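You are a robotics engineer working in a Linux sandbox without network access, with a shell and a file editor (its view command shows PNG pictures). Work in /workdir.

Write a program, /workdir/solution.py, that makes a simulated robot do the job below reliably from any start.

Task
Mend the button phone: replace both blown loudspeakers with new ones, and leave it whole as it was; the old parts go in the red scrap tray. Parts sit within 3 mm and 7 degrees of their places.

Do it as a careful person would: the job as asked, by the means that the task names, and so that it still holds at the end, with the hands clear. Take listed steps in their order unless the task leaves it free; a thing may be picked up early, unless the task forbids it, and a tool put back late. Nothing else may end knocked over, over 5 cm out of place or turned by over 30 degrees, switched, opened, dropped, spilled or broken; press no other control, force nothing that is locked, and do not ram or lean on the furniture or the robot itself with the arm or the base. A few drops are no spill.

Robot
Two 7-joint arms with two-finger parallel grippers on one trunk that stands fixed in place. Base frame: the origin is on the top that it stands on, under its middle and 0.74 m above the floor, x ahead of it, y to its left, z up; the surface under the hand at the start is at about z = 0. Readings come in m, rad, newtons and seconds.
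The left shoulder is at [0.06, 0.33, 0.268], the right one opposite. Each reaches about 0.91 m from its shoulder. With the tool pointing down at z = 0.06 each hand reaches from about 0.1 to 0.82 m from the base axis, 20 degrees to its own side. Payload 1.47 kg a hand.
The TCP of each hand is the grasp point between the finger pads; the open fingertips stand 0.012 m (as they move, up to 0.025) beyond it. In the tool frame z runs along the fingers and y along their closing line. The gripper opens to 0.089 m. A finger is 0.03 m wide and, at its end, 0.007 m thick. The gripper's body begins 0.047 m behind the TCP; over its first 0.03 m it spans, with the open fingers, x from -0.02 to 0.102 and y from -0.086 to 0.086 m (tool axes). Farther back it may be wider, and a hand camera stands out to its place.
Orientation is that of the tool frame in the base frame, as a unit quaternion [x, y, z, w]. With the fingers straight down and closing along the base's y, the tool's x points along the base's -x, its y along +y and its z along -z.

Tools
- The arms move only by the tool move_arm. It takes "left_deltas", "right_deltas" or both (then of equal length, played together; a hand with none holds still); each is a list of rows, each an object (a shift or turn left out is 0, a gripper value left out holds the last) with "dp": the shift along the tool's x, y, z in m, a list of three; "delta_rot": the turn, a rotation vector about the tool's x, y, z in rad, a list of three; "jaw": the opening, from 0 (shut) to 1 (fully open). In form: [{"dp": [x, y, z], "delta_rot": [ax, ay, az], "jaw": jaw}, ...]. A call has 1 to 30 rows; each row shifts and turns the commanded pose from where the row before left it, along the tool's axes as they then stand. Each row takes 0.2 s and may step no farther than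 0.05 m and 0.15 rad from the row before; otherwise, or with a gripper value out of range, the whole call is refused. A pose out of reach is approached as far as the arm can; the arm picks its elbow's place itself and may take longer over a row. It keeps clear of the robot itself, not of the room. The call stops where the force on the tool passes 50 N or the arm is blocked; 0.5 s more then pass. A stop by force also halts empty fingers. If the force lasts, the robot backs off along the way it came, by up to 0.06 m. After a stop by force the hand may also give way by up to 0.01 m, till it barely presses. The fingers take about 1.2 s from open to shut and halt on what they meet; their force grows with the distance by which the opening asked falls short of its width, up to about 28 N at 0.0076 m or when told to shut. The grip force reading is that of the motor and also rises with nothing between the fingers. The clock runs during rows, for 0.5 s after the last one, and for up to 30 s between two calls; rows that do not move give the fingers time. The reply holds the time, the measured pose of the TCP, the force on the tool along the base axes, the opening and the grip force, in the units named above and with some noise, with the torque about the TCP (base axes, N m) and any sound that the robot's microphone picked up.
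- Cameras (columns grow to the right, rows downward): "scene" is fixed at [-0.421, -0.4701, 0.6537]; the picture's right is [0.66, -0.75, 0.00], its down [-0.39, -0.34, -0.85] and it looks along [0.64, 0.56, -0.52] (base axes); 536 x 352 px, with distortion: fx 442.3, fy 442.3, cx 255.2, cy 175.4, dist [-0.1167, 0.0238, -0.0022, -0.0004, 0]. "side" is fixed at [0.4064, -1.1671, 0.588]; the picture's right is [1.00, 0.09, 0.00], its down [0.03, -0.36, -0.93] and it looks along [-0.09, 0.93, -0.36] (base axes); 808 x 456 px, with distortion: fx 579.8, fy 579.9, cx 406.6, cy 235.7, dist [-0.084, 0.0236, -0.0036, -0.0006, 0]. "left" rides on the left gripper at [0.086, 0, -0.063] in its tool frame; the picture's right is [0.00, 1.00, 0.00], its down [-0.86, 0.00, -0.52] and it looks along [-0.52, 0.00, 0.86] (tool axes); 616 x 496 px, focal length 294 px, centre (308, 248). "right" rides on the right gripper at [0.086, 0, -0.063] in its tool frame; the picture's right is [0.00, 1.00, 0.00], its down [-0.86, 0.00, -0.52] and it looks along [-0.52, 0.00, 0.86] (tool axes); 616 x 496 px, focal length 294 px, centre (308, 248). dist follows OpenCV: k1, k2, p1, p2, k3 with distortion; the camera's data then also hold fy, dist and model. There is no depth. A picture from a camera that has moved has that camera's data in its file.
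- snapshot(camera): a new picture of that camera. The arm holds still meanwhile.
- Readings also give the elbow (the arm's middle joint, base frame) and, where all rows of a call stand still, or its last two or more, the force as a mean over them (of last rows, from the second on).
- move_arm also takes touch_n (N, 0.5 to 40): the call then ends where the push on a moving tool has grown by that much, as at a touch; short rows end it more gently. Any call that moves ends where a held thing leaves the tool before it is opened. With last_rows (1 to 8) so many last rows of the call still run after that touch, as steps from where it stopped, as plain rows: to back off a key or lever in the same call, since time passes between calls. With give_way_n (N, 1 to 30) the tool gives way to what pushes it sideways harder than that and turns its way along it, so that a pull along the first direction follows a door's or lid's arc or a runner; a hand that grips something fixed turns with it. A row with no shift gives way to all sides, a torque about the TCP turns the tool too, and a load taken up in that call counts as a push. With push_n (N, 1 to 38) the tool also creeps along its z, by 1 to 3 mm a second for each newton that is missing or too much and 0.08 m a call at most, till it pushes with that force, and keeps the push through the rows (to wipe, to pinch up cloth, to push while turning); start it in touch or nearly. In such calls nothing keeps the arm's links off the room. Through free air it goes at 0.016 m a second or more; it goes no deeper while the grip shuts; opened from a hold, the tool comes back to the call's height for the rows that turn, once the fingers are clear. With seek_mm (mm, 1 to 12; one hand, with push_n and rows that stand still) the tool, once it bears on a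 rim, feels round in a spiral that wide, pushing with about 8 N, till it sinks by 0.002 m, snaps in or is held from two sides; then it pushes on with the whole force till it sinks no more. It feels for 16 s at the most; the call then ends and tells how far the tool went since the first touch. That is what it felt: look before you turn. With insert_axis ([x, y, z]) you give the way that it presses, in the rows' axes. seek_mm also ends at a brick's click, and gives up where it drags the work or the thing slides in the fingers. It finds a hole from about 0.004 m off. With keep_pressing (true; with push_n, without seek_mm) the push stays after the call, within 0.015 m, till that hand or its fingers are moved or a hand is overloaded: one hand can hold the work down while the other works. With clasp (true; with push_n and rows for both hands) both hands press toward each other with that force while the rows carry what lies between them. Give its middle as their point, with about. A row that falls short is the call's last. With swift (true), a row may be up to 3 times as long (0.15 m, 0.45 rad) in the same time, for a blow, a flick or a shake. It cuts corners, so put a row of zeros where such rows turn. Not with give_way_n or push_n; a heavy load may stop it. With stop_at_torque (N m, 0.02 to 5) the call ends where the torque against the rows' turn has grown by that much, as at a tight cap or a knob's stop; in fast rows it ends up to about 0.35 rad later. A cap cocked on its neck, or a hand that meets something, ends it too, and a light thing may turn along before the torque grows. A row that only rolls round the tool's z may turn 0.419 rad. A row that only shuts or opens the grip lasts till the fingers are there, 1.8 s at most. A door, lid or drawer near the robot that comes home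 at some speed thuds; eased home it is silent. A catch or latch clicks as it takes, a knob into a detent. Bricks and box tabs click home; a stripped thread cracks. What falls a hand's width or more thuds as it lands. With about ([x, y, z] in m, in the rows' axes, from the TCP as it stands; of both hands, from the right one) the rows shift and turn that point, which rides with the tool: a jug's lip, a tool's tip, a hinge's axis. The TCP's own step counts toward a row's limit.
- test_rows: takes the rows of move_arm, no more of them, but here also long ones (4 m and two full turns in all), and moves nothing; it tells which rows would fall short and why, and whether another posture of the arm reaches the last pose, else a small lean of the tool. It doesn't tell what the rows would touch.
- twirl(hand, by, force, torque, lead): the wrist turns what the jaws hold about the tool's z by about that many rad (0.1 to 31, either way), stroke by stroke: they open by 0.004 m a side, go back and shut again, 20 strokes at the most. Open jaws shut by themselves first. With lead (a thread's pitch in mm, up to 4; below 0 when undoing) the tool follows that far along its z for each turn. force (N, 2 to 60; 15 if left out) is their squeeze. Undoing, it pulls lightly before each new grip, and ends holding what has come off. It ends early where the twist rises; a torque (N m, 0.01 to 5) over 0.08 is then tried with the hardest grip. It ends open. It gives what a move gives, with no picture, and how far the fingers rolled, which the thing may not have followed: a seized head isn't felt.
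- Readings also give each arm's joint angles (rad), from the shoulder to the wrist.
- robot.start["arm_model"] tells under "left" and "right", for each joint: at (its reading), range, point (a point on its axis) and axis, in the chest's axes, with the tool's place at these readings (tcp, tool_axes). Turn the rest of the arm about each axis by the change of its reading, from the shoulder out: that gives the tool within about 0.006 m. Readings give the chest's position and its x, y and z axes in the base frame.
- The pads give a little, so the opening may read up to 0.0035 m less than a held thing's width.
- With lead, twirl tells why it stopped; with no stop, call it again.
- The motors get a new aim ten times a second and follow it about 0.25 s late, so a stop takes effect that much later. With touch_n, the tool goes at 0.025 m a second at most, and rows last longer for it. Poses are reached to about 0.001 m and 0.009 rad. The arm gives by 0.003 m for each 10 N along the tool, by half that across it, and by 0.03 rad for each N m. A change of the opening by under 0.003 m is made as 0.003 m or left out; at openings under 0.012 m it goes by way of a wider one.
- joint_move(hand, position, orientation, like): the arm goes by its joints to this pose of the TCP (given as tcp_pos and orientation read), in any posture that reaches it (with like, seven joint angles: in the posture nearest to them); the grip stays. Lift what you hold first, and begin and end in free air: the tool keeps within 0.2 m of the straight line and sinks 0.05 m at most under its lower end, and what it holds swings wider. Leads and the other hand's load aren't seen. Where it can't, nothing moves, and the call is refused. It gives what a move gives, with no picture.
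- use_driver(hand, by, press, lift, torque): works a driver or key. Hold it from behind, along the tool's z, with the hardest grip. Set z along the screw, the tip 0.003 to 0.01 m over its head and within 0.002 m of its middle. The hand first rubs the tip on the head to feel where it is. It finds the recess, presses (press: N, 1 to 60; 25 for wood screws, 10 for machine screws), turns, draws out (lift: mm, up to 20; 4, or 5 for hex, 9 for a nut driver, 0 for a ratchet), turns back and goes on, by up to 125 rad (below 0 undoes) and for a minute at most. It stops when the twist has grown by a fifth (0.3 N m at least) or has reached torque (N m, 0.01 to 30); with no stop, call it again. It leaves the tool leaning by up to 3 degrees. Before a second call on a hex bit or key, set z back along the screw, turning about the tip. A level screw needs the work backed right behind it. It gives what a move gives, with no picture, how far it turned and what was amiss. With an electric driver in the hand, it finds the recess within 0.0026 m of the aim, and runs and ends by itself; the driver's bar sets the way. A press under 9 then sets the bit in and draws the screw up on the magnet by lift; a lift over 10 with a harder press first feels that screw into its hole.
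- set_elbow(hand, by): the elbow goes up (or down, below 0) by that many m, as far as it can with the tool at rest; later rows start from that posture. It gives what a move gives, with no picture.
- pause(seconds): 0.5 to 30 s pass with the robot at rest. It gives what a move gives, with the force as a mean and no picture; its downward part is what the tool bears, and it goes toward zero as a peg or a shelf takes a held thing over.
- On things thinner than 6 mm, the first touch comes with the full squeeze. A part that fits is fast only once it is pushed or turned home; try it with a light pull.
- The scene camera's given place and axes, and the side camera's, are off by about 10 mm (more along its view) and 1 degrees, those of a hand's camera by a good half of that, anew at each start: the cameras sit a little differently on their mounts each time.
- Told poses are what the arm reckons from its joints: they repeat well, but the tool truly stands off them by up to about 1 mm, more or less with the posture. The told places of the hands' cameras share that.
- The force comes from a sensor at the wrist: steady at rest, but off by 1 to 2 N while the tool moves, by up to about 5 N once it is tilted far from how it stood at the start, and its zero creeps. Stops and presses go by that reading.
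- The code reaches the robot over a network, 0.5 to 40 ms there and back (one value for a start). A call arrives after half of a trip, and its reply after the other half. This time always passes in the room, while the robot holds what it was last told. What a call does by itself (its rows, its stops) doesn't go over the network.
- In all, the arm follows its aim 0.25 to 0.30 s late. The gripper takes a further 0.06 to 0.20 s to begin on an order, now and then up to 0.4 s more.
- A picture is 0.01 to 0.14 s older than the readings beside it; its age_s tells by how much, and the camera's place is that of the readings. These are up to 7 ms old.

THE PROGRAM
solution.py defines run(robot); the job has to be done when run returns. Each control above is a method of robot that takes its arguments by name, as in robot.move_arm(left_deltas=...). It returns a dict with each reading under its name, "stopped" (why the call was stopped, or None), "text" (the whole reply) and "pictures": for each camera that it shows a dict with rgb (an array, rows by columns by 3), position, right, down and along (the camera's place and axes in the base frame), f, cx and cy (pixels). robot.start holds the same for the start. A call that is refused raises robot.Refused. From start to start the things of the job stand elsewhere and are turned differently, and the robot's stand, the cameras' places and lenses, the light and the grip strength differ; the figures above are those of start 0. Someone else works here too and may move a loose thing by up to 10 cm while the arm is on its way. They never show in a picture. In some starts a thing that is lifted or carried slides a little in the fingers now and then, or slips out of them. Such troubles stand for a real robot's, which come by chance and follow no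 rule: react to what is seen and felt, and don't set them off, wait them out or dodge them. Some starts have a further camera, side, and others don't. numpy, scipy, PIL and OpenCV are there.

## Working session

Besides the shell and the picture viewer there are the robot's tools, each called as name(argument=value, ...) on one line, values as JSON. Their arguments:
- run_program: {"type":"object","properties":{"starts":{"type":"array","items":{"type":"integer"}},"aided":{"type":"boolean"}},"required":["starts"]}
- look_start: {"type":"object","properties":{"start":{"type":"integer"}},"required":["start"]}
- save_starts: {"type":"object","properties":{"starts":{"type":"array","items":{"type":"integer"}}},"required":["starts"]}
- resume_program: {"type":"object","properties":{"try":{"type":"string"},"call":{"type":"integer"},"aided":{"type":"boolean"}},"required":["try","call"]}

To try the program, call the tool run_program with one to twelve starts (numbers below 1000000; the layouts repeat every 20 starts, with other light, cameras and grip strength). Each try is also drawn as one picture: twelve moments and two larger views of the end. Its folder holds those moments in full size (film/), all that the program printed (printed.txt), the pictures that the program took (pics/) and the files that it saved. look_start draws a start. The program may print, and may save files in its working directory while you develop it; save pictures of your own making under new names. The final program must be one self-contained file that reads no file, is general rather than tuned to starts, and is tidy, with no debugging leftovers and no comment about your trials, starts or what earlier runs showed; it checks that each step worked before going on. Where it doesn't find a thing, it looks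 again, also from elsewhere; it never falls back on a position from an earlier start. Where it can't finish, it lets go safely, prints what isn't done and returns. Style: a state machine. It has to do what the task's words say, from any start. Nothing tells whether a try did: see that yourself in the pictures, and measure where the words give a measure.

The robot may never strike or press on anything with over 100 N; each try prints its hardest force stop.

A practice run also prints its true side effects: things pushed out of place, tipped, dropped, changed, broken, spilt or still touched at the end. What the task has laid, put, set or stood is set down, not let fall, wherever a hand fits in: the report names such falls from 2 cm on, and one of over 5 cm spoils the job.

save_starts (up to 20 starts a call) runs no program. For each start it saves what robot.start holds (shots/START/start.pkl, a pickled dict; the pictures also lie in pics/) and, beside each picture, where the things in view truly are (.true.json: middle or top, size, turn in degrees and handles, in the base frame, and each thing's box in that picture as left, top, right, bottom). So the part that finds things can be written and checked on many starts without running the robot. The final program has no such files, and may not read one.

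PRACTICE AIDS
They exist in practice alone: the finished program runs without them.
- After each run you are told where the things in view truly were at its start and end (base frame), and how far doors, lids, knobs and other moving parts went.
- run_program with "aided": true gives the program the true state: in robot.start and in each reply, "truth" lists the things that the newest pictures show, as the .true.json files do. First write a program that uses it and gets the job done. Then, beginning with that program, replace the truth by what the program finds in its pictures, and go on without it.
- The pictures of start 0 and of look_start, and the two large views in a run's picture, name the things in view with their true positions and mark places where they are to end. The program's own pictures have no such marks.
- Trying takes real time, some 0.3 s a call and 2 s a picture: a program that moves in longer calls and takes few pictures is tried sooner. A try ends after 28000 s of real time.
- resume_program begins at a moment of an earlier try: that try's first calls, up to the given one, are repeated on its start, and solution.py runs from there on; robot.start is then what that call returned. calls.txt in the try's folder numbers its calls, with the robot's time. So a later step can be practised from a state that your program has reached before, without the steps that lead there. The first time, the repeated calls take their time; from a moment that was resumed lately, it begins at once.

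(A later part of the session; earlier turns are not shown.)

View /workdir/tmp/m_scene0.png

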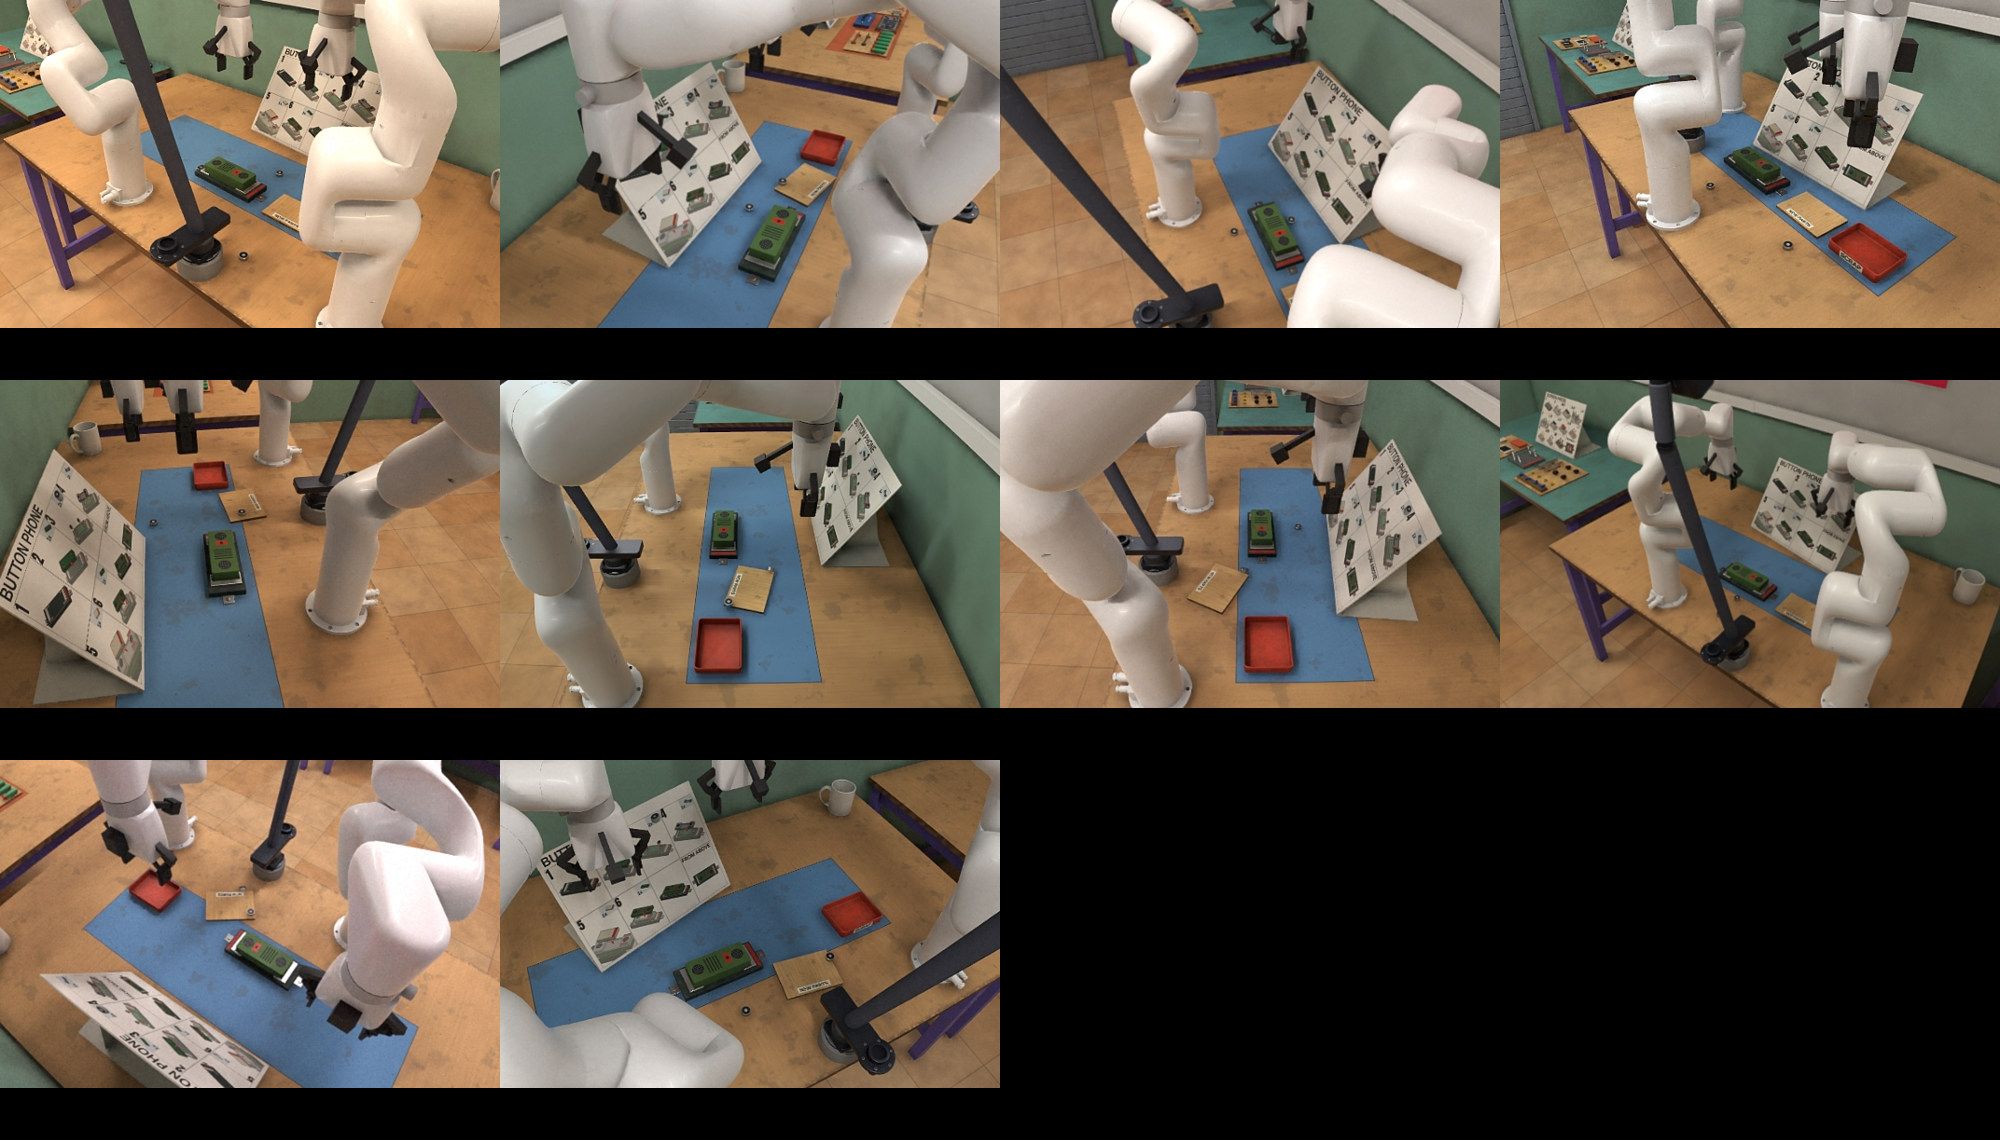

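View /workdir/tmp/m_scene1.png

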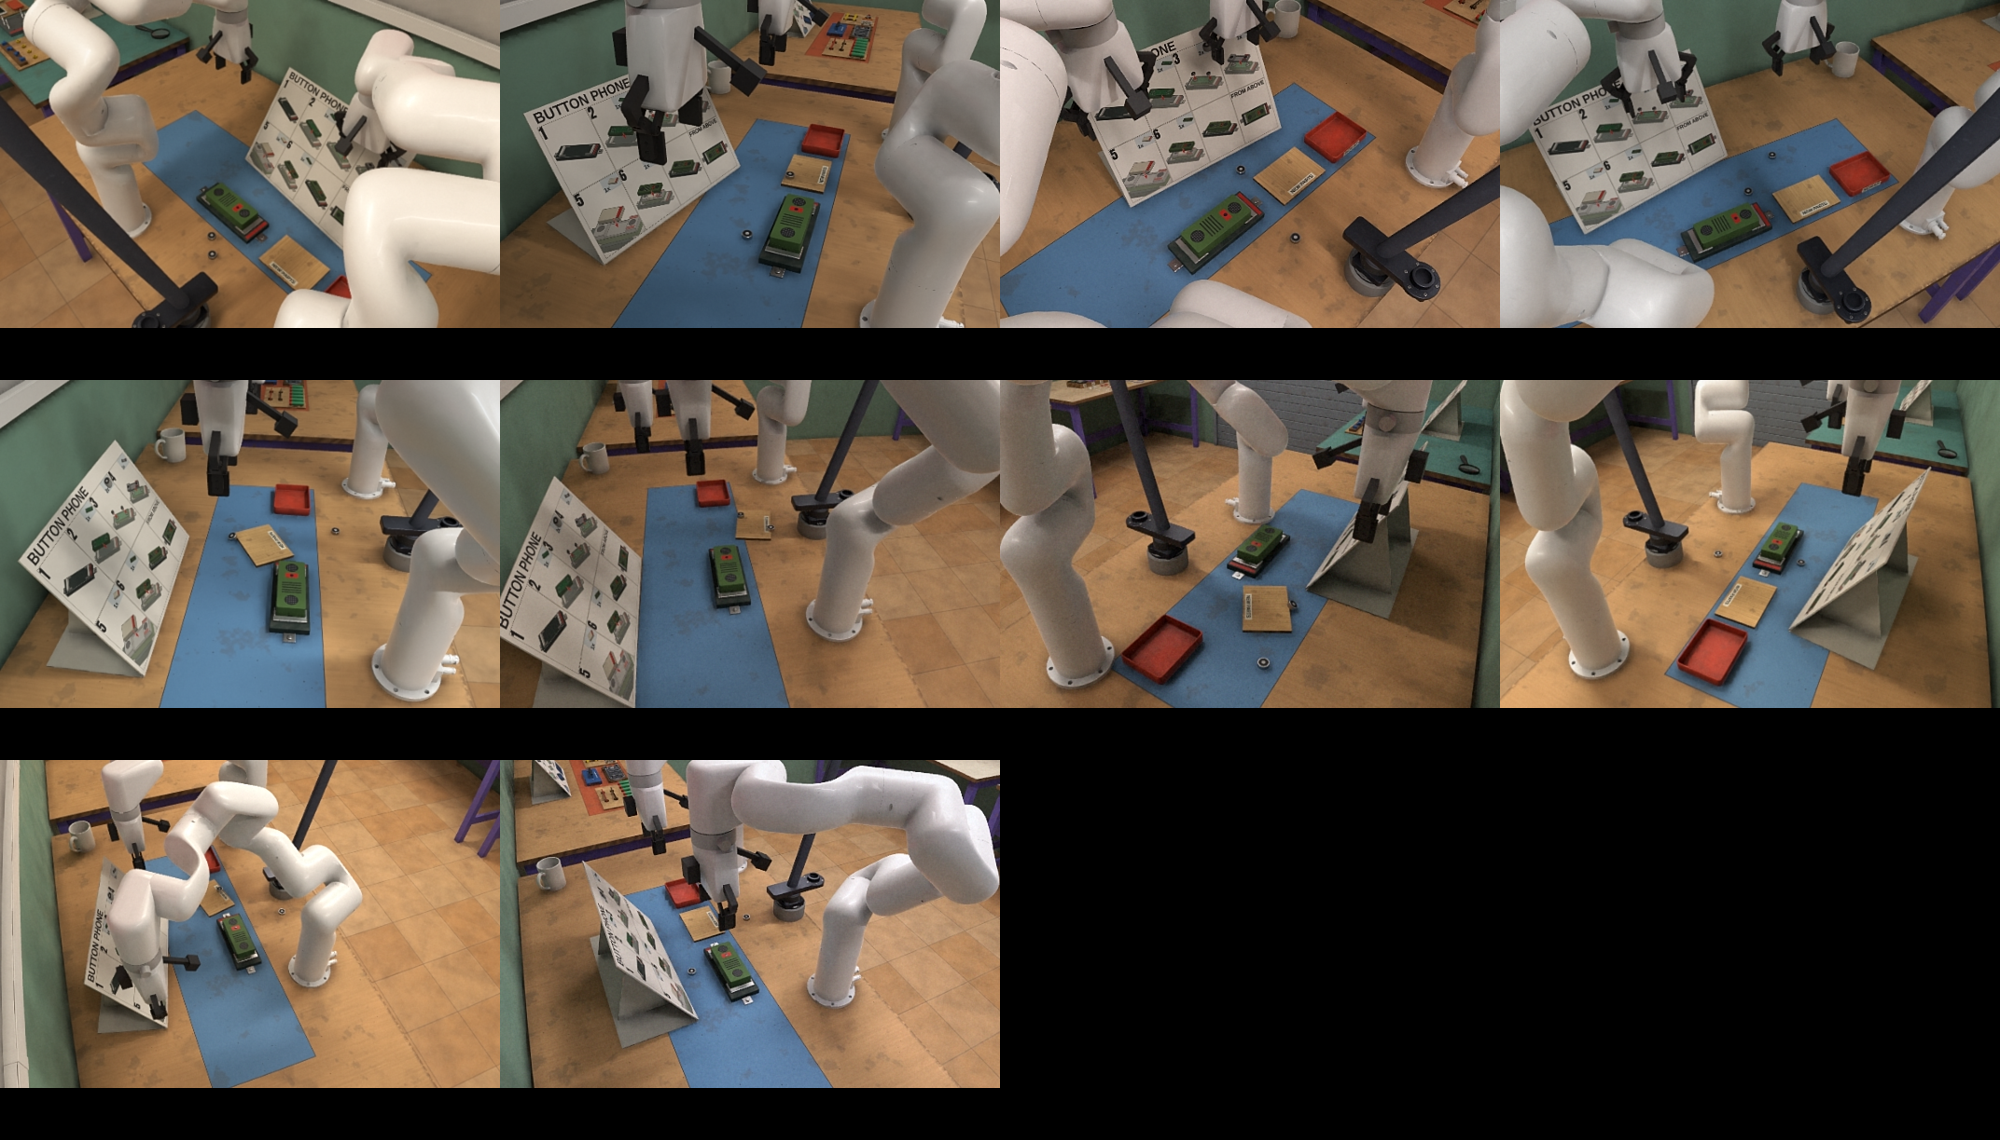

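```bash
cd /workdir; cat > lib0.py <<'E'
import numpy as np, pickle
from scipy.spatial.transform import Rotation as Rot
def down(yaw=0.0, pitch=0.0):
    "tool pointing down; yaw about base z; pitch about tool y"
    R=np.array([[-1.,0,0],[0,1,0],[0,0,-1]])
    return Rot.from_euler('z',yaw).as_matrix()@R@Rot.from_euler('y',pitch).as_matrix()
CAMP=np.array([0.086,0,-0.063]); CAMA=np.array([-0.518,0,0.855])
class B:
    def __init__(s,robot):
        s.r=robot; s.last=robot.start; s.n=0
    def pose(s,h):
        return np.array(s.last[h+'_tcp_pos']),Rot.from_quat(s.last[h+'_orientation']).as_matrix()
    def rows(s,h,p,R,step=0.045,rstep=0.13,jaw=None):
        p0,R0=s.pose(h)
        if R is None:R=R0
        p=np.array(p,float)
        rv=Rot.from_matrix(R0.T@R).as_rotvec()
        n=max(1,int(np.ceil(max(np.linalg.norm(p-p0)/step,np.linalg.norm(rv)/rstep))))
        out=[]
        for i in range(n):
            Ri=R0@Rot.from_rotvec(rv*i/n).as_matrix()
            row={'dp':(Ri.T@(p-p0)/n).tolist(),'delta_rot':(rv/n).tolist()}
            if jaw is not None: row['jaw']=jaw
            out.append(row)
        return out
    def go(s,h,p,R=None,step=0.045,jaw=None,**kw):
        rows=s.rows(h,p,R,step,jaw=jaw)
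        for i in range(0,len(rows),30):
            s.last=s.r.move_arm(**{h+'_deltas':rows[i:i+30]},**kw)
            if s.last['stopped']: break
        s.rep(h,'go %s'%np.round(p,4))
        return s.last
    def raw(s,h,rows,**kw):
        s.last=s.r.move_arm(**{h+'_deltas':rows},**kw); s.rep(h,'raw'); return s.last
    def jaw(s,h,w):
        return s.raw(h,[{'jaw':w/0.089}])
    def rep(s,h,t):
        L=s.last
        print(t,'->',L['t'],L[h+'_tcp_pos'],L[h+'_orientation'],'F',L[h+'_contact_force'],'T',L[h+'_wrist_torque'],'w',L[h+'_grip_width'],L[h+'_grip_force'],L['stopped'],list(L.get('pictures',{})), [l for l in L['text'].split('\n') if not l.startswith(('left_','right_','chest','t:'))])
    def snap(s,cam,name):
        r=s.r.snapshot(camera=cam)
        pic=r['pictures'][cam]
        pickle.dump({'pic':pic,'truth':r.get('truth'),'last':{k:v for k,v in s.last.items() if k!='pictures'}},open(name+'.pkl','wb'))
        from PIL import Image
        Image.fromarray(np.asarray(pic['rgb'])).save(name+'.png')
        return r
    def look(s,h,target,dist,yaw,pitch):
        R=down(yaw,pitch)
        c=np.array(target)-R@CAMA*dist
        return s.go(h,c-R@CAMP,R)
E
cat > e1.py <<'E'
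def run(robot):
    b=B(robot)
    print(robot.start.keys())
    b.go('right',[0.35,-0.25,0.3],down())
    print(b.last['text'])
    yaw=np.radians(-6)
    u=np.array([-np.sin(yaw),np.cos(yaw),0]); f=np.array([np.cos(yaw),np.sin(yaw),0])
    c=np.array([0.63,0.102,0.133])
    up=f*np.cos(0.98)+np.array([0,0,np.sin(0.98)])
    for pitch in (0.4,-0.4):
        print(pitch,down(0,pitch)@CAMA)
    pitch=-0.35
    if (down(0,pitch)@CAMA)[0]<0.6: pitch=-pitch
    b.look('left',c,0.3,yaw,pitch); b.snap('left','leaf')
    k=0
    for a,v in ((0.1,0.06),(-0.1,0.06),(-0.1,-0.06),(0.1,-0.06)):
        b.look('left',c+u*a+up*v,0.17,yaw,pitch); b.snap('left','leaf%d'%k);k+=1
    b.go('left',[0.3,0.16,0.2],down())
    b.look('left',[0.275,0.16,0.04],0.16,0,0); b.snap('left','ph0')
    b.look('left',[0.275,0.16,0.04],0.17,0,-pitch/0.35*0.545); b.snap('left','ph1')
    b.look('left',[0.275,0.16,0.03],0.17,0,pitch*1.3); b.snap('left','ph2')
E
cat lib0.py e1.py > solution.py
```

```text
(no output)
```

run_program(starts=[0], aided=true)

```text
start 0: the program ran to its end; ended at 19 s after 18 calls; force stops 0; side effects: none; picture: runs/002_start0/film.png
truly, at the start (base frame, m): new loudspeaker middle [0.077, -0.058, 0.005], turned 178.0 degrees; new loudspeaker middle [0.397, 0.078, 0.005], turned 174.0 degrees; button phone body middle [0.275, 0.16, 0.024], turned -90.0 degrees; green back cover middle [0.275, 0.16, 0.038], turned -90.0 degrees; red scrap tray top [0.275, -0.225, 0.004], turned -90.0 degrees; spares board middle [0.275, -0.06, 0.004], turned -90.0 degrees; button phone leaflet middle [0.638, 0.102, 0.133], turned -96.0 degrees; red scrap tray middle [0.275, -0.225, 0.013], turned -90.0 degrees
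truly, at the end (base frame, m): new loudspeaker middle [0.077, -0.058, 0.005], turned 178.0 degrees; new loudspeaker middle [0.397, 0.078, 0.005], turned 174.0 degrees; button phone body middle [0.275, 0.16, 0.024], turned -90.0 degrees; green back cover middle [0.275, 0.16, 0.038], turned -90.0 degrees; red scrap tray top [0.275, -0.225, 0.004], turned -90.0 degrees; spares board middle [0.275, -0.06, 0.004], turned -90.0 degrees; red scrap tray middle [0.275, -0.225, 0.013], turned -90.0 degrees; button phone leaflet middle [0.638, 0.102, 0.133], turned -96.0 degrees
-0.2496, 0.3]
right_orientation: [0.0, 1.0, 0.0, 0.0]
right_contact_force: [0.0, 0.2, 0.3]
right_wrist_torque: [-0.02, -0.01, 0.0]
right_grip_width: 0.0888
right_grip_force: 0.1
right_joint angles: [0.504, -0.627, -0.176, 2.381, -0.105, 1.381, -2.761]
right_elbow: [-0.0491, -0.4008, 0.536]
right joints allow a turn about the tool's z of: [6.283, -1.745]
chest position: [0.0, 0.0001, 0.2681]
chest axes: [[1.0, 0.0, 0.0], [0.0, 1.0, 0.0], [0.0, 0.0, 1.0]]
0.4 [ 0.14415691  0.         -0.98922585]
-0.4 [ 0.81006228  0.         -0.58578845]
go [0.4992 0.1158 0.291 ] -> 4.0 [0.4996, 0.1156, 0.2908] [0.051, 0.984, -0.008, 0.173] F [-0.3, -0.3, -0.4] T [0.04, -0.05, 0.02] w 0.0888 0.1 None [] ["left joints allow a turn about the tool's z of: [1.047, -5.585]"]
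go [0.6437 0.2011 0.2595] -> 5.9 [0.6436, 0.2019, 0.2597] [0.051, 0.983, -0.008, 0.173] F [-0.3, -0.2, -0.1] T [0.03, -0.04, 0.01] w 0.0888 0.1 None [] ["left joints allow a turn about the tool's z of: [0.0, -6.283]"]
go [0.6228 0.0022 0.2595] -> 7.6 [0.6229, 0.0021, 0.2607] [0.052, 0.983, -0.01, 0.175] F [0.2, -0.2, 0.1] T [0.01, 0.02, 0.0] w 0.0888 0.0 None [] ["left joints allow a turn about the tool's z of: [0.349, -6.283]"]
go [0.5563 0.0092 0.1598] -> 9.0 [0.5556, 0.0082, 0.1598] [0.052, 0.983, -0.012, 0.177] F [-0.1, -0.3, -0.1] T [0.05, -0.01, 0.01] w 0.0888 0.0 None [] ["left joints allow a turn about the tool's z of: [0.698, -6.283]"]
go [0.5772 0.2081 0.1598] -> 10.8 [0.5771, 0.2082, 0.1602] [0.051, 0.983, -0.008, 0.174] F [0.0, -0.1, -0.3] T [0.01, 0.0, 0.0] w 0.0888 0.0 None [] ["left joints allow a turn about the tool's z of: [0.0, -6.283]"]
go [0.3  0.16 0.2 ] -> 12.9 [0.3003, 0.1607, 0.2012] [0.002, 1.0, 0.003, 0.002] F [-0.2, -0.3, 0.0] T [0.06, -0.01, -0.01] w 0.0888 0.1 None [] ["left joints allow a turn about the tool's z of: [1.745, -6.283]"]
go [0.2781 0.16   0.1138] -> 14.1 [0.2774, 0.1596, 0.1135] [-0.003, 1.0, -0.001, -0.004] F [0.1, -0.2, -0.1] T [0.03, 0.02, 0.01] w 0.0888 0.0 None [] ["left joints allow a turn about the tool's z of: [1.396, -6.283]"]
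go [0.3159 0.16   0.1115] -> 15.9 [0.3154, 0.1593, 0.1117] [0.002, 0.962, -0.001, -0.271] F [0.1, -0.3, 0.2] T [0.03, 0.0, -0.03] w 0.0888 0.1 None [] ["left joints allow a turn about the tool's z of: [0.175, -5.934]"]
go [0.237  0.16   0.1031] -> 18.5 [0.2371, 0.1603, 0.1036] [-0.001, 0.974, 0.0, 0.227] F [-0.5, -0.3, -0.2] T [0.04, -0.08, 0.02] w 0.0888 0.0 None [] ["left joints allow a turn about the tool's z of: [1.745, -4.538]"]
```

```bash
cd /workdir; ls -R runs | head -60; cat runs/002_start0/printed.txt | head -20; cat runs/002_start0/calls.txt | cut -c1-200
```

```text
runs:
002_start0

runs/002_start0:
calls.txt
film
film.png
leaf.pkl
leaf.png
leaf0.pkl
leaf0.png
leaf1.pkl
leaf1.png
leaf2.pkl
leaf2.png
leaf3.pkl
leaf3.png
ph0.pkl
ph0.png
ph1.pkl
ph1.png
ph2.pkl
ph2.png
pics
printed.txt
solution.py

runs/002_start0/film:
00_0s.png
01_0s.png
02_6s.png
03_6s.png
04_6s.png
05_13s.png
06_13s.png
07_19s.png
08_19s.png
09_19s.png
10_19s.png
11_19s.png

runs/002_start0/pics:
000_left.json
000_left.png
000_right.json
000_right.png
000_scene.json
000_scene.png
000_side.json
000_side.png
003_left.json
003_left.png
006_left.json
006_left.png
008_left.json
008_left.png
010_left.json
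010_left.png
012_left.json
012_left.png
dict_keys(['stopped', 'text', 't', 'left_tcp_pos', 'left_orientation', 'left_contact_force', 'left_wrist_torque', 'left_grip_width', 'left_grip_force', 'left_joint angles', 'left_elbow', 'right_tcp_pos', 'right_orientation', 'right_contact_force', 'right_wrist_torque', 'right_grip_width', 'right_grip_force', 'right_joint angles', 'right_elbow', 'chest position', 'chest axes', 'truth', 'pictures', 'arm_model'])
go [ 0.35 -0.25  0.3 ] -> 2.4 [0.3502, -0.2496, 0.3] [0.0, 1.0, 0.0, 0.0] F [0.0, 0.2, 0.3] T [-0.02, -0.01, 0.0] w 0.0888 0.1 None [] ["right joints allow a turn about the tool's z of: [6.283, -1.745]"]
t: 2.4
left_tcp_pos: [0.3912, 0.2467, 0.2757]
left_orientation: [0.0, 1.0, -0.001, 0.0]
left_contact_force: [0.0, 0.0, 0.0]
left_wrist_torque: [0.0, 0.0, 0.0]
left_grip_width: 0.0888
left_grip_force: 0.1
left_joint angles: [1.286, -0.73, -0.794, 2.316, -0.501, 1.407, -2.414]
left_elbow: [0.0489, 0.5019, 0.5111]
right_tcp_pos: [0.3502, -0.2496, 0.3]
right_orientation: [0.0, 1.0, 0.0, 0.0]
right_contact_force: [0.0, 0.2, 0.3]
right_wrist_torque: [-0.02, -0.01, 0.0]
right_grip_width: 0.0888
right_grip_force: 0.1
right_joint angles: [0.504, -0.627, -0.176, 2.381, -0.105, 1.381, -2.761]
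right_elbow: [-0.0491, -0.4008, 0.536]
right joints allow a turn about the tool's z of: [6.283, -1.745]
1 2.4 s move_arm
2 4.0 s move_arm
3 4.0 s snapshot
4 5.9 s move_arm
5 5.9 s snapshot
6 7.6 s move_arm
7 7.7 s snapshot
8 9.0 s move_arm
9 9.0 s snapshot
10 10.8 s move_arm
11 10.8 s snapshot
12 12.9 s move_arm
13 14.1 s move_arm
14 14.1 s snapshot
15 15.9 s move_arm
16 15.9 s snapshot
17 18.5 s move_arm
18 18.6 s snapshot
```

```bash
cd /workdir; cat > mont.py <<'E'
import sys
from PIL import Image
# usage: mont.py out ncol scale rot files...
out,nc,sc,rot=sys.argv[1],int(sys.argv[2]),float(sys.argv[3]),int(sys.argv[4])
ims=[Image.open(f).convert('RGB') for f in sys.argv[5:]]
ims=[i.rotate(rot,expand=True).resize((int(i.width*sc),int(i.height*sc)),Image.LANCZOS) for i in ims]
w=max(i.width for i in ims);h=max(i.height for i in ims)
W=Image.new('RGB',(w*nc,h*((len(ims)+nc-1)//nc)))
for k,i in enumerate(ims):W.paste(i,(k%nc*w,k//nc*h))
W.save(out)
E
cd runs/002_start0; python3 ../../mont.py ../../tmp/a.png 2 1.6 180 leaf0.png leaf1.png leaf3.png leaf2.png;  python3 ../../mont.py ../../tmp/b.png 2 1.5 180 leaf.png ph0.png ph1.png ph2.png
```

```text
(no output)
```

View /workdir/tmp/a.png

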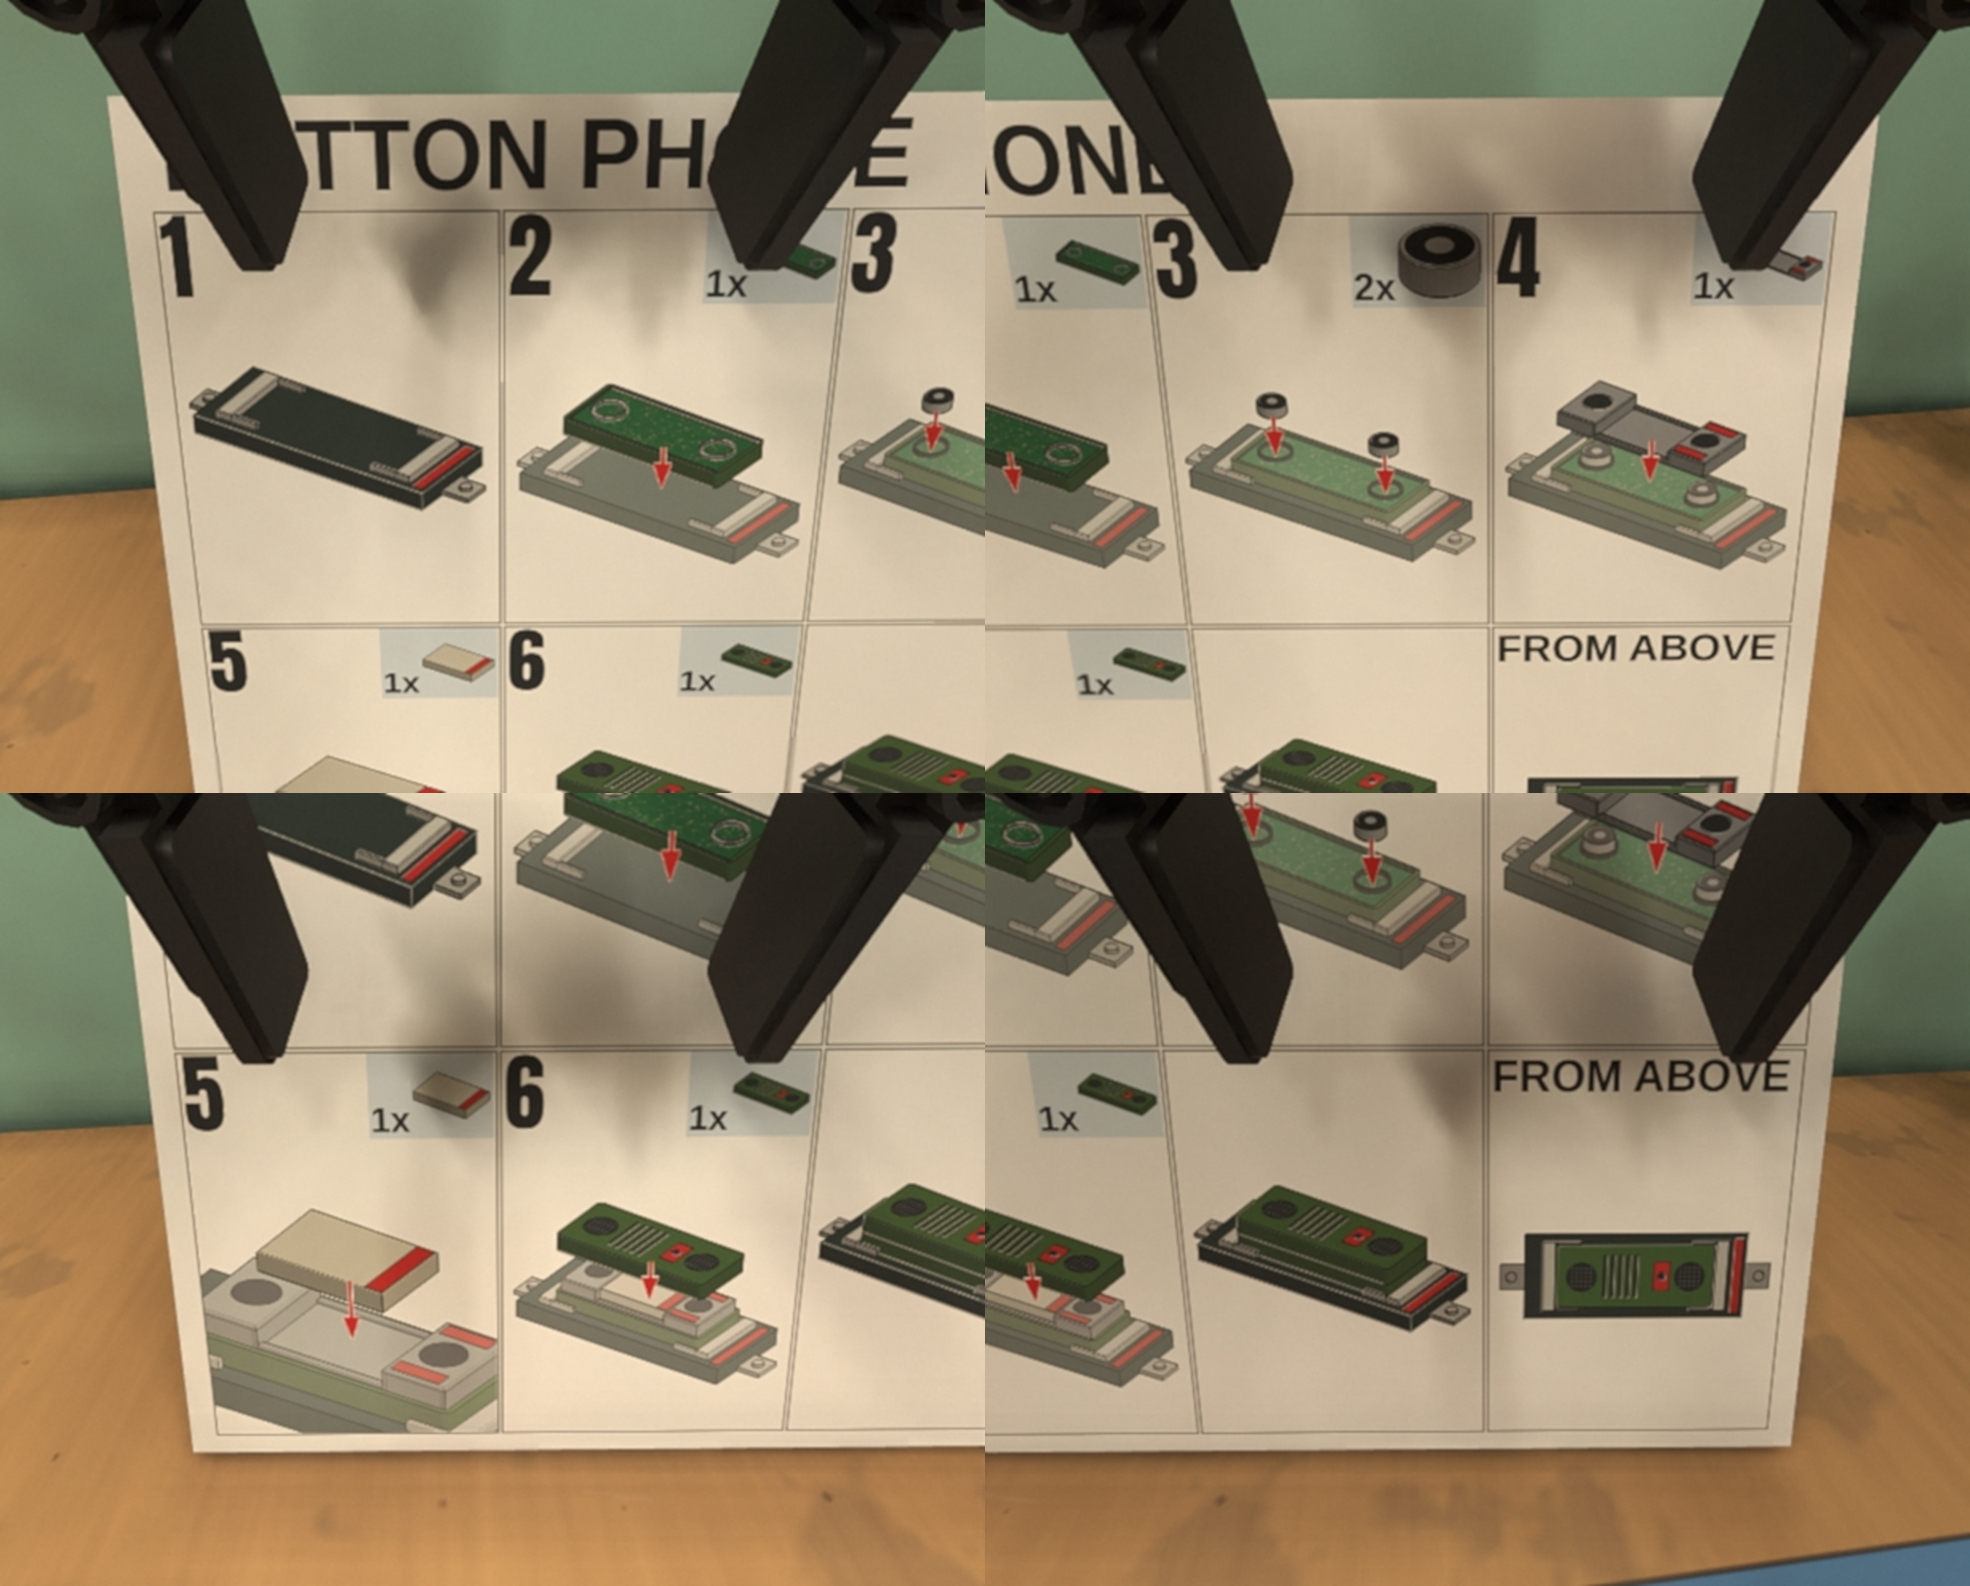

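View /workdir/tmp/b.png

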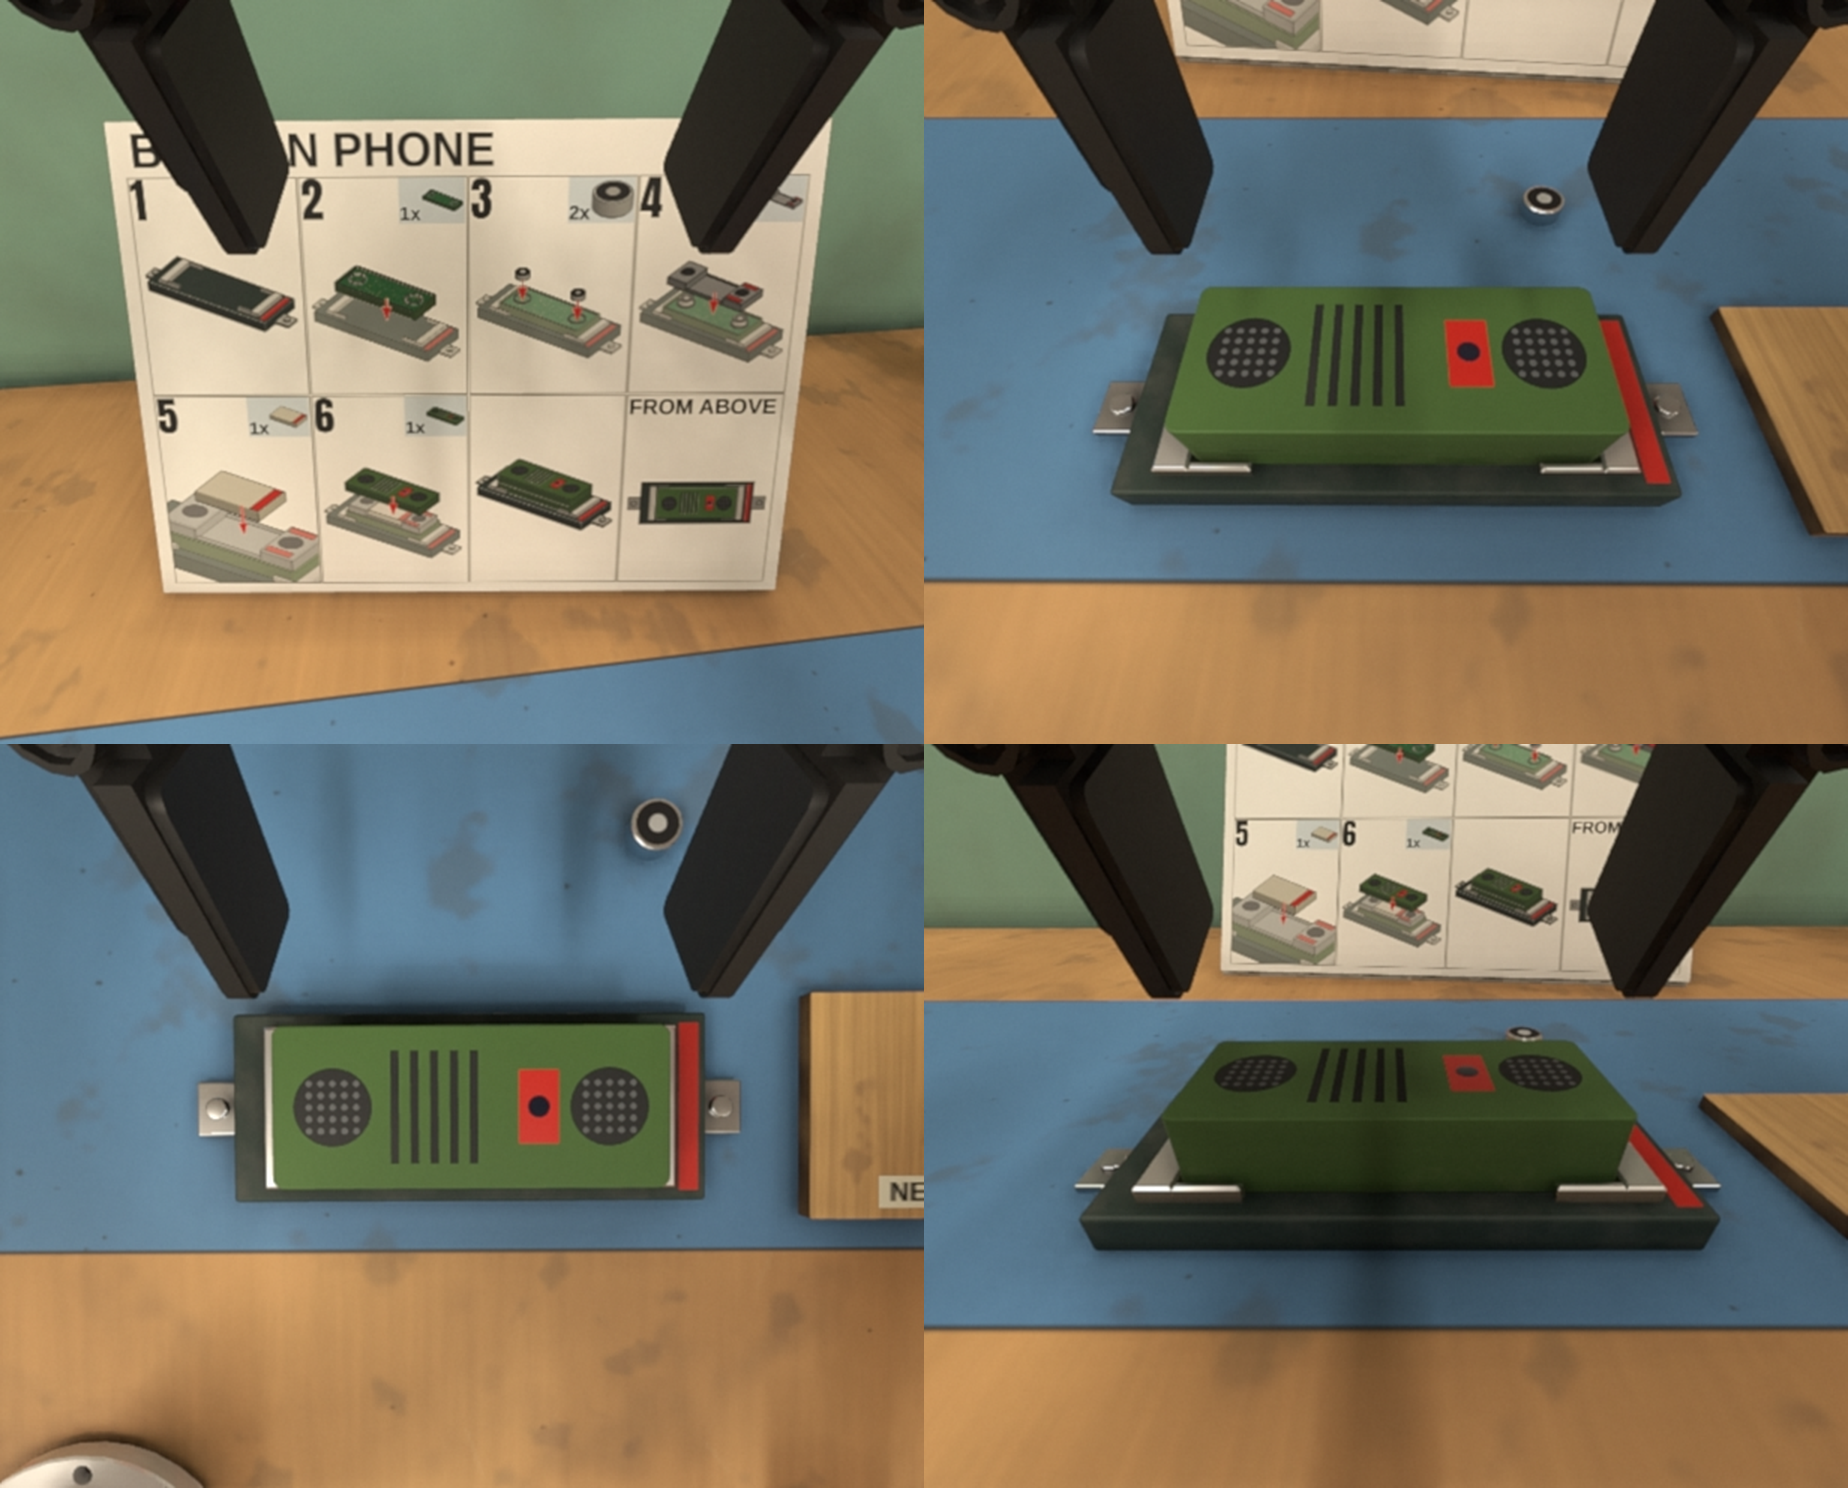

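```bash
cd /workdir; cat > e2.py <<'E'
def run(robot):
    b=B(robot); h='left'
    R=down(np.pi/2)
    b.go(h,[0.39,0.25,0.06],R)
    for w in (0.089,0.075,0.06,0.05,0.04,0.03,0.022,0.0):
        b.jaw(h,w)
        b.go(h,[0.39,0.25,0.03],R)
        b.go(h,[0.39,0.25,0.005],R,step=0.001,touch_n=3)
        b.last=robot.pause(seconds=0.5); b.rep(h,'TOUCH %.3f'%w)
        b.go(h,[0.39,0.25,0.04],R)
    b.go(h,[0.39,0.25,0.08],R,jaw=0.85)
    b.go(h,[0.275,0.16,0.09],R); b.snap(h,'c0')
E
cat lib0.py e2.py > solution.py
```

```text
(no output)
```

run_program(starts=[0], aided=true)

```text
start 0: the program ran to its end; ended at 56 s after 44 calls; force stops 0; side effects: none; picture: runs/003_start0/film.png
truly, at the start (base frame, m): new loudspeaker middle [0.077, -0.058, 0.005], turned 178.0 degrees; new loudspeaker middle [0.397, 0.078, 0.005], turned 174.0 degrees; button phone body middle [0.275, 0.16, 0.024], turned -90.0 degrees; green back cover middle [0.275, 0.16, 0.038], turned -90.0 degrees; red scrap tray top [0.275, -0.225, 0.004], turned -90.0 degrees; spares board middle [0.275, -0.06, 0.004], turned -90.0 degrees; button phone leaflet middle [0.638, 0.102, 0.133], turned -96.0 degrees; red scrap tray middle [0.275, -0.225, 0.013], turned -90.0 degrees
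truly, at the end (base frame, m): new loudspeaker middle [0.077, -0.058, 0.005], turned 178.0 degrees; new loudspeaker middle [0.397, 0.078, 0.005], turned 174.0 degrees; button phone body middle [0.275, 0.16, 0.024], turned -90.0 degrees; green back cover middle [0.275, 0.16, 0.038], turned -90.0 degrees; red scrap tray top [0.275, -0.225, 0.004], turned -90.0 degrees; spares board middle [0.275, -0.06, 0.004], turned -90.0 degrees; button phone leaflet middle [0.638, 0.102, 0.133], turned -96.0 degrees; red scrap tray middle [0.275, -0.225, 0.013], turned -90.0 degrees
, -0.01, 0.01] w 0.022 0.1 stopped in row 7 (left hand): the force on the tool changed by as much as was asked; the commanded pose now lies on the row's line, as far along as the tool got [] ["left joints allow a turn about the tool's z of: [1.571, -5.236]", "stopped in row 7 (left hand): the force on the tool changed by as much as was asked; the commanded pose now lies on the row's line, as far along as the tool got"]
TOUCH 0.022 -> 46.9 [0.3897, 0.2492, 0.0256] [-0.706, 0.708, -0.001, 0.001] F [-0.3, 0.5, 0.8] T [0.02, -0.01, 0.0] w 0.022 0.2 None [] []
go [0.39 0.25 0.04] -> 47.7 [0.3893, 0.2506, 0.0393] [-0.706, 0.708, -0.001, 0.0] F [-0.2, 0.0, -0.1] T [0.01, -0.01, 0.0] w 0.022 0.1 None [] ["left joints allow a turn about the tool's z of: [2.443, -4.363]"]
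raw -> 48.9 [0.3903, 0.2504, 0.0399] [-0.706, 0.708, -0.001, 0.0] F [-0.1, -0.2, -0.1] T [0.03, -0.02, 0.0] w 0.0 23.0 None [] ["left joints allow a turn about the tool's z of: [2.443, -4.363]"]
go [0.39 0.25 0.03] -> 49.6 [0.3902, 0.2501, 0.0297] [0.708, -0.706, -0.002, 0.001] F [-0.3, -0.2, 0.0] T [0.03, -0.04, 0.01] w 0.0 22.7 None [] ["left joints allow a turn about the tool's z of: [1.571, -5.236]"]
go [0.39  0.25  0.005] -> 51.6 [0.3904, 0.2506, 0.0248] [0.708, -0.706, -0.002, 0.001] F [-0.4, -0.3, 0.2] T [0.03, -0.03, 0.0] w 0.0 23.0 stopped in row 7 (left hand): the force on the tool changed by as much as was asked; the commanded pose now lies on the row's line, as far along as the tool got [] ["left joints allow a turn about the tool's z of: [1.571, -5.236]", "stopped in row 7 (left hand): the force on the tool changed by as much as was asked; the commanded pose now lies on the row's line, as far along as the tool got"]
TOUCH 0.000 -> 52.7 [0.3904, 0.2506, 0.0248] [0.708, -0.706, -0.002, 0.001] F [-0.3, -0.3, 0.3] T [0.04, -0.03, 0.01] w 0.0 23.1 None [] []
go [0.39 0.25 0.04] -> 53.4 [0.3888, 0.2494, 0.0392] [0.708, -0.706, 0.002, 0.002] F [-0.2, -0.1, -0.2] T [0.03, -0.02, 0.0] w 0.0 22.7 None [] ["left joints allow a turn about the tool's z of: [2.443, -4.363]"]
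go [0.39 0.25 0.08] -> 54.8 [0.3902, 0.2505, 0.0808] [-0.707, 0.708, -0.001, 0.002] F [-0.2, -0.1, -0.1] T [0.02, -0.03, 0.01] w 0.0752 0.0 None [] ["left joints allow a turn about the tool's z of: [2.443, -4.363]"]
go [0.275 0.16  0.09 ] -> 56.1 [0.2742, 0.1596, 0.0895] [0.707, -0.707, -0.002, -0.002] F [-0.1, -0.3, 0.0] T [0.04, 0.0, 0.0] w 0.0752 0.0 None [] ["left joints allow a turn about the tool's z of: [2.967, -4.712]"]
```

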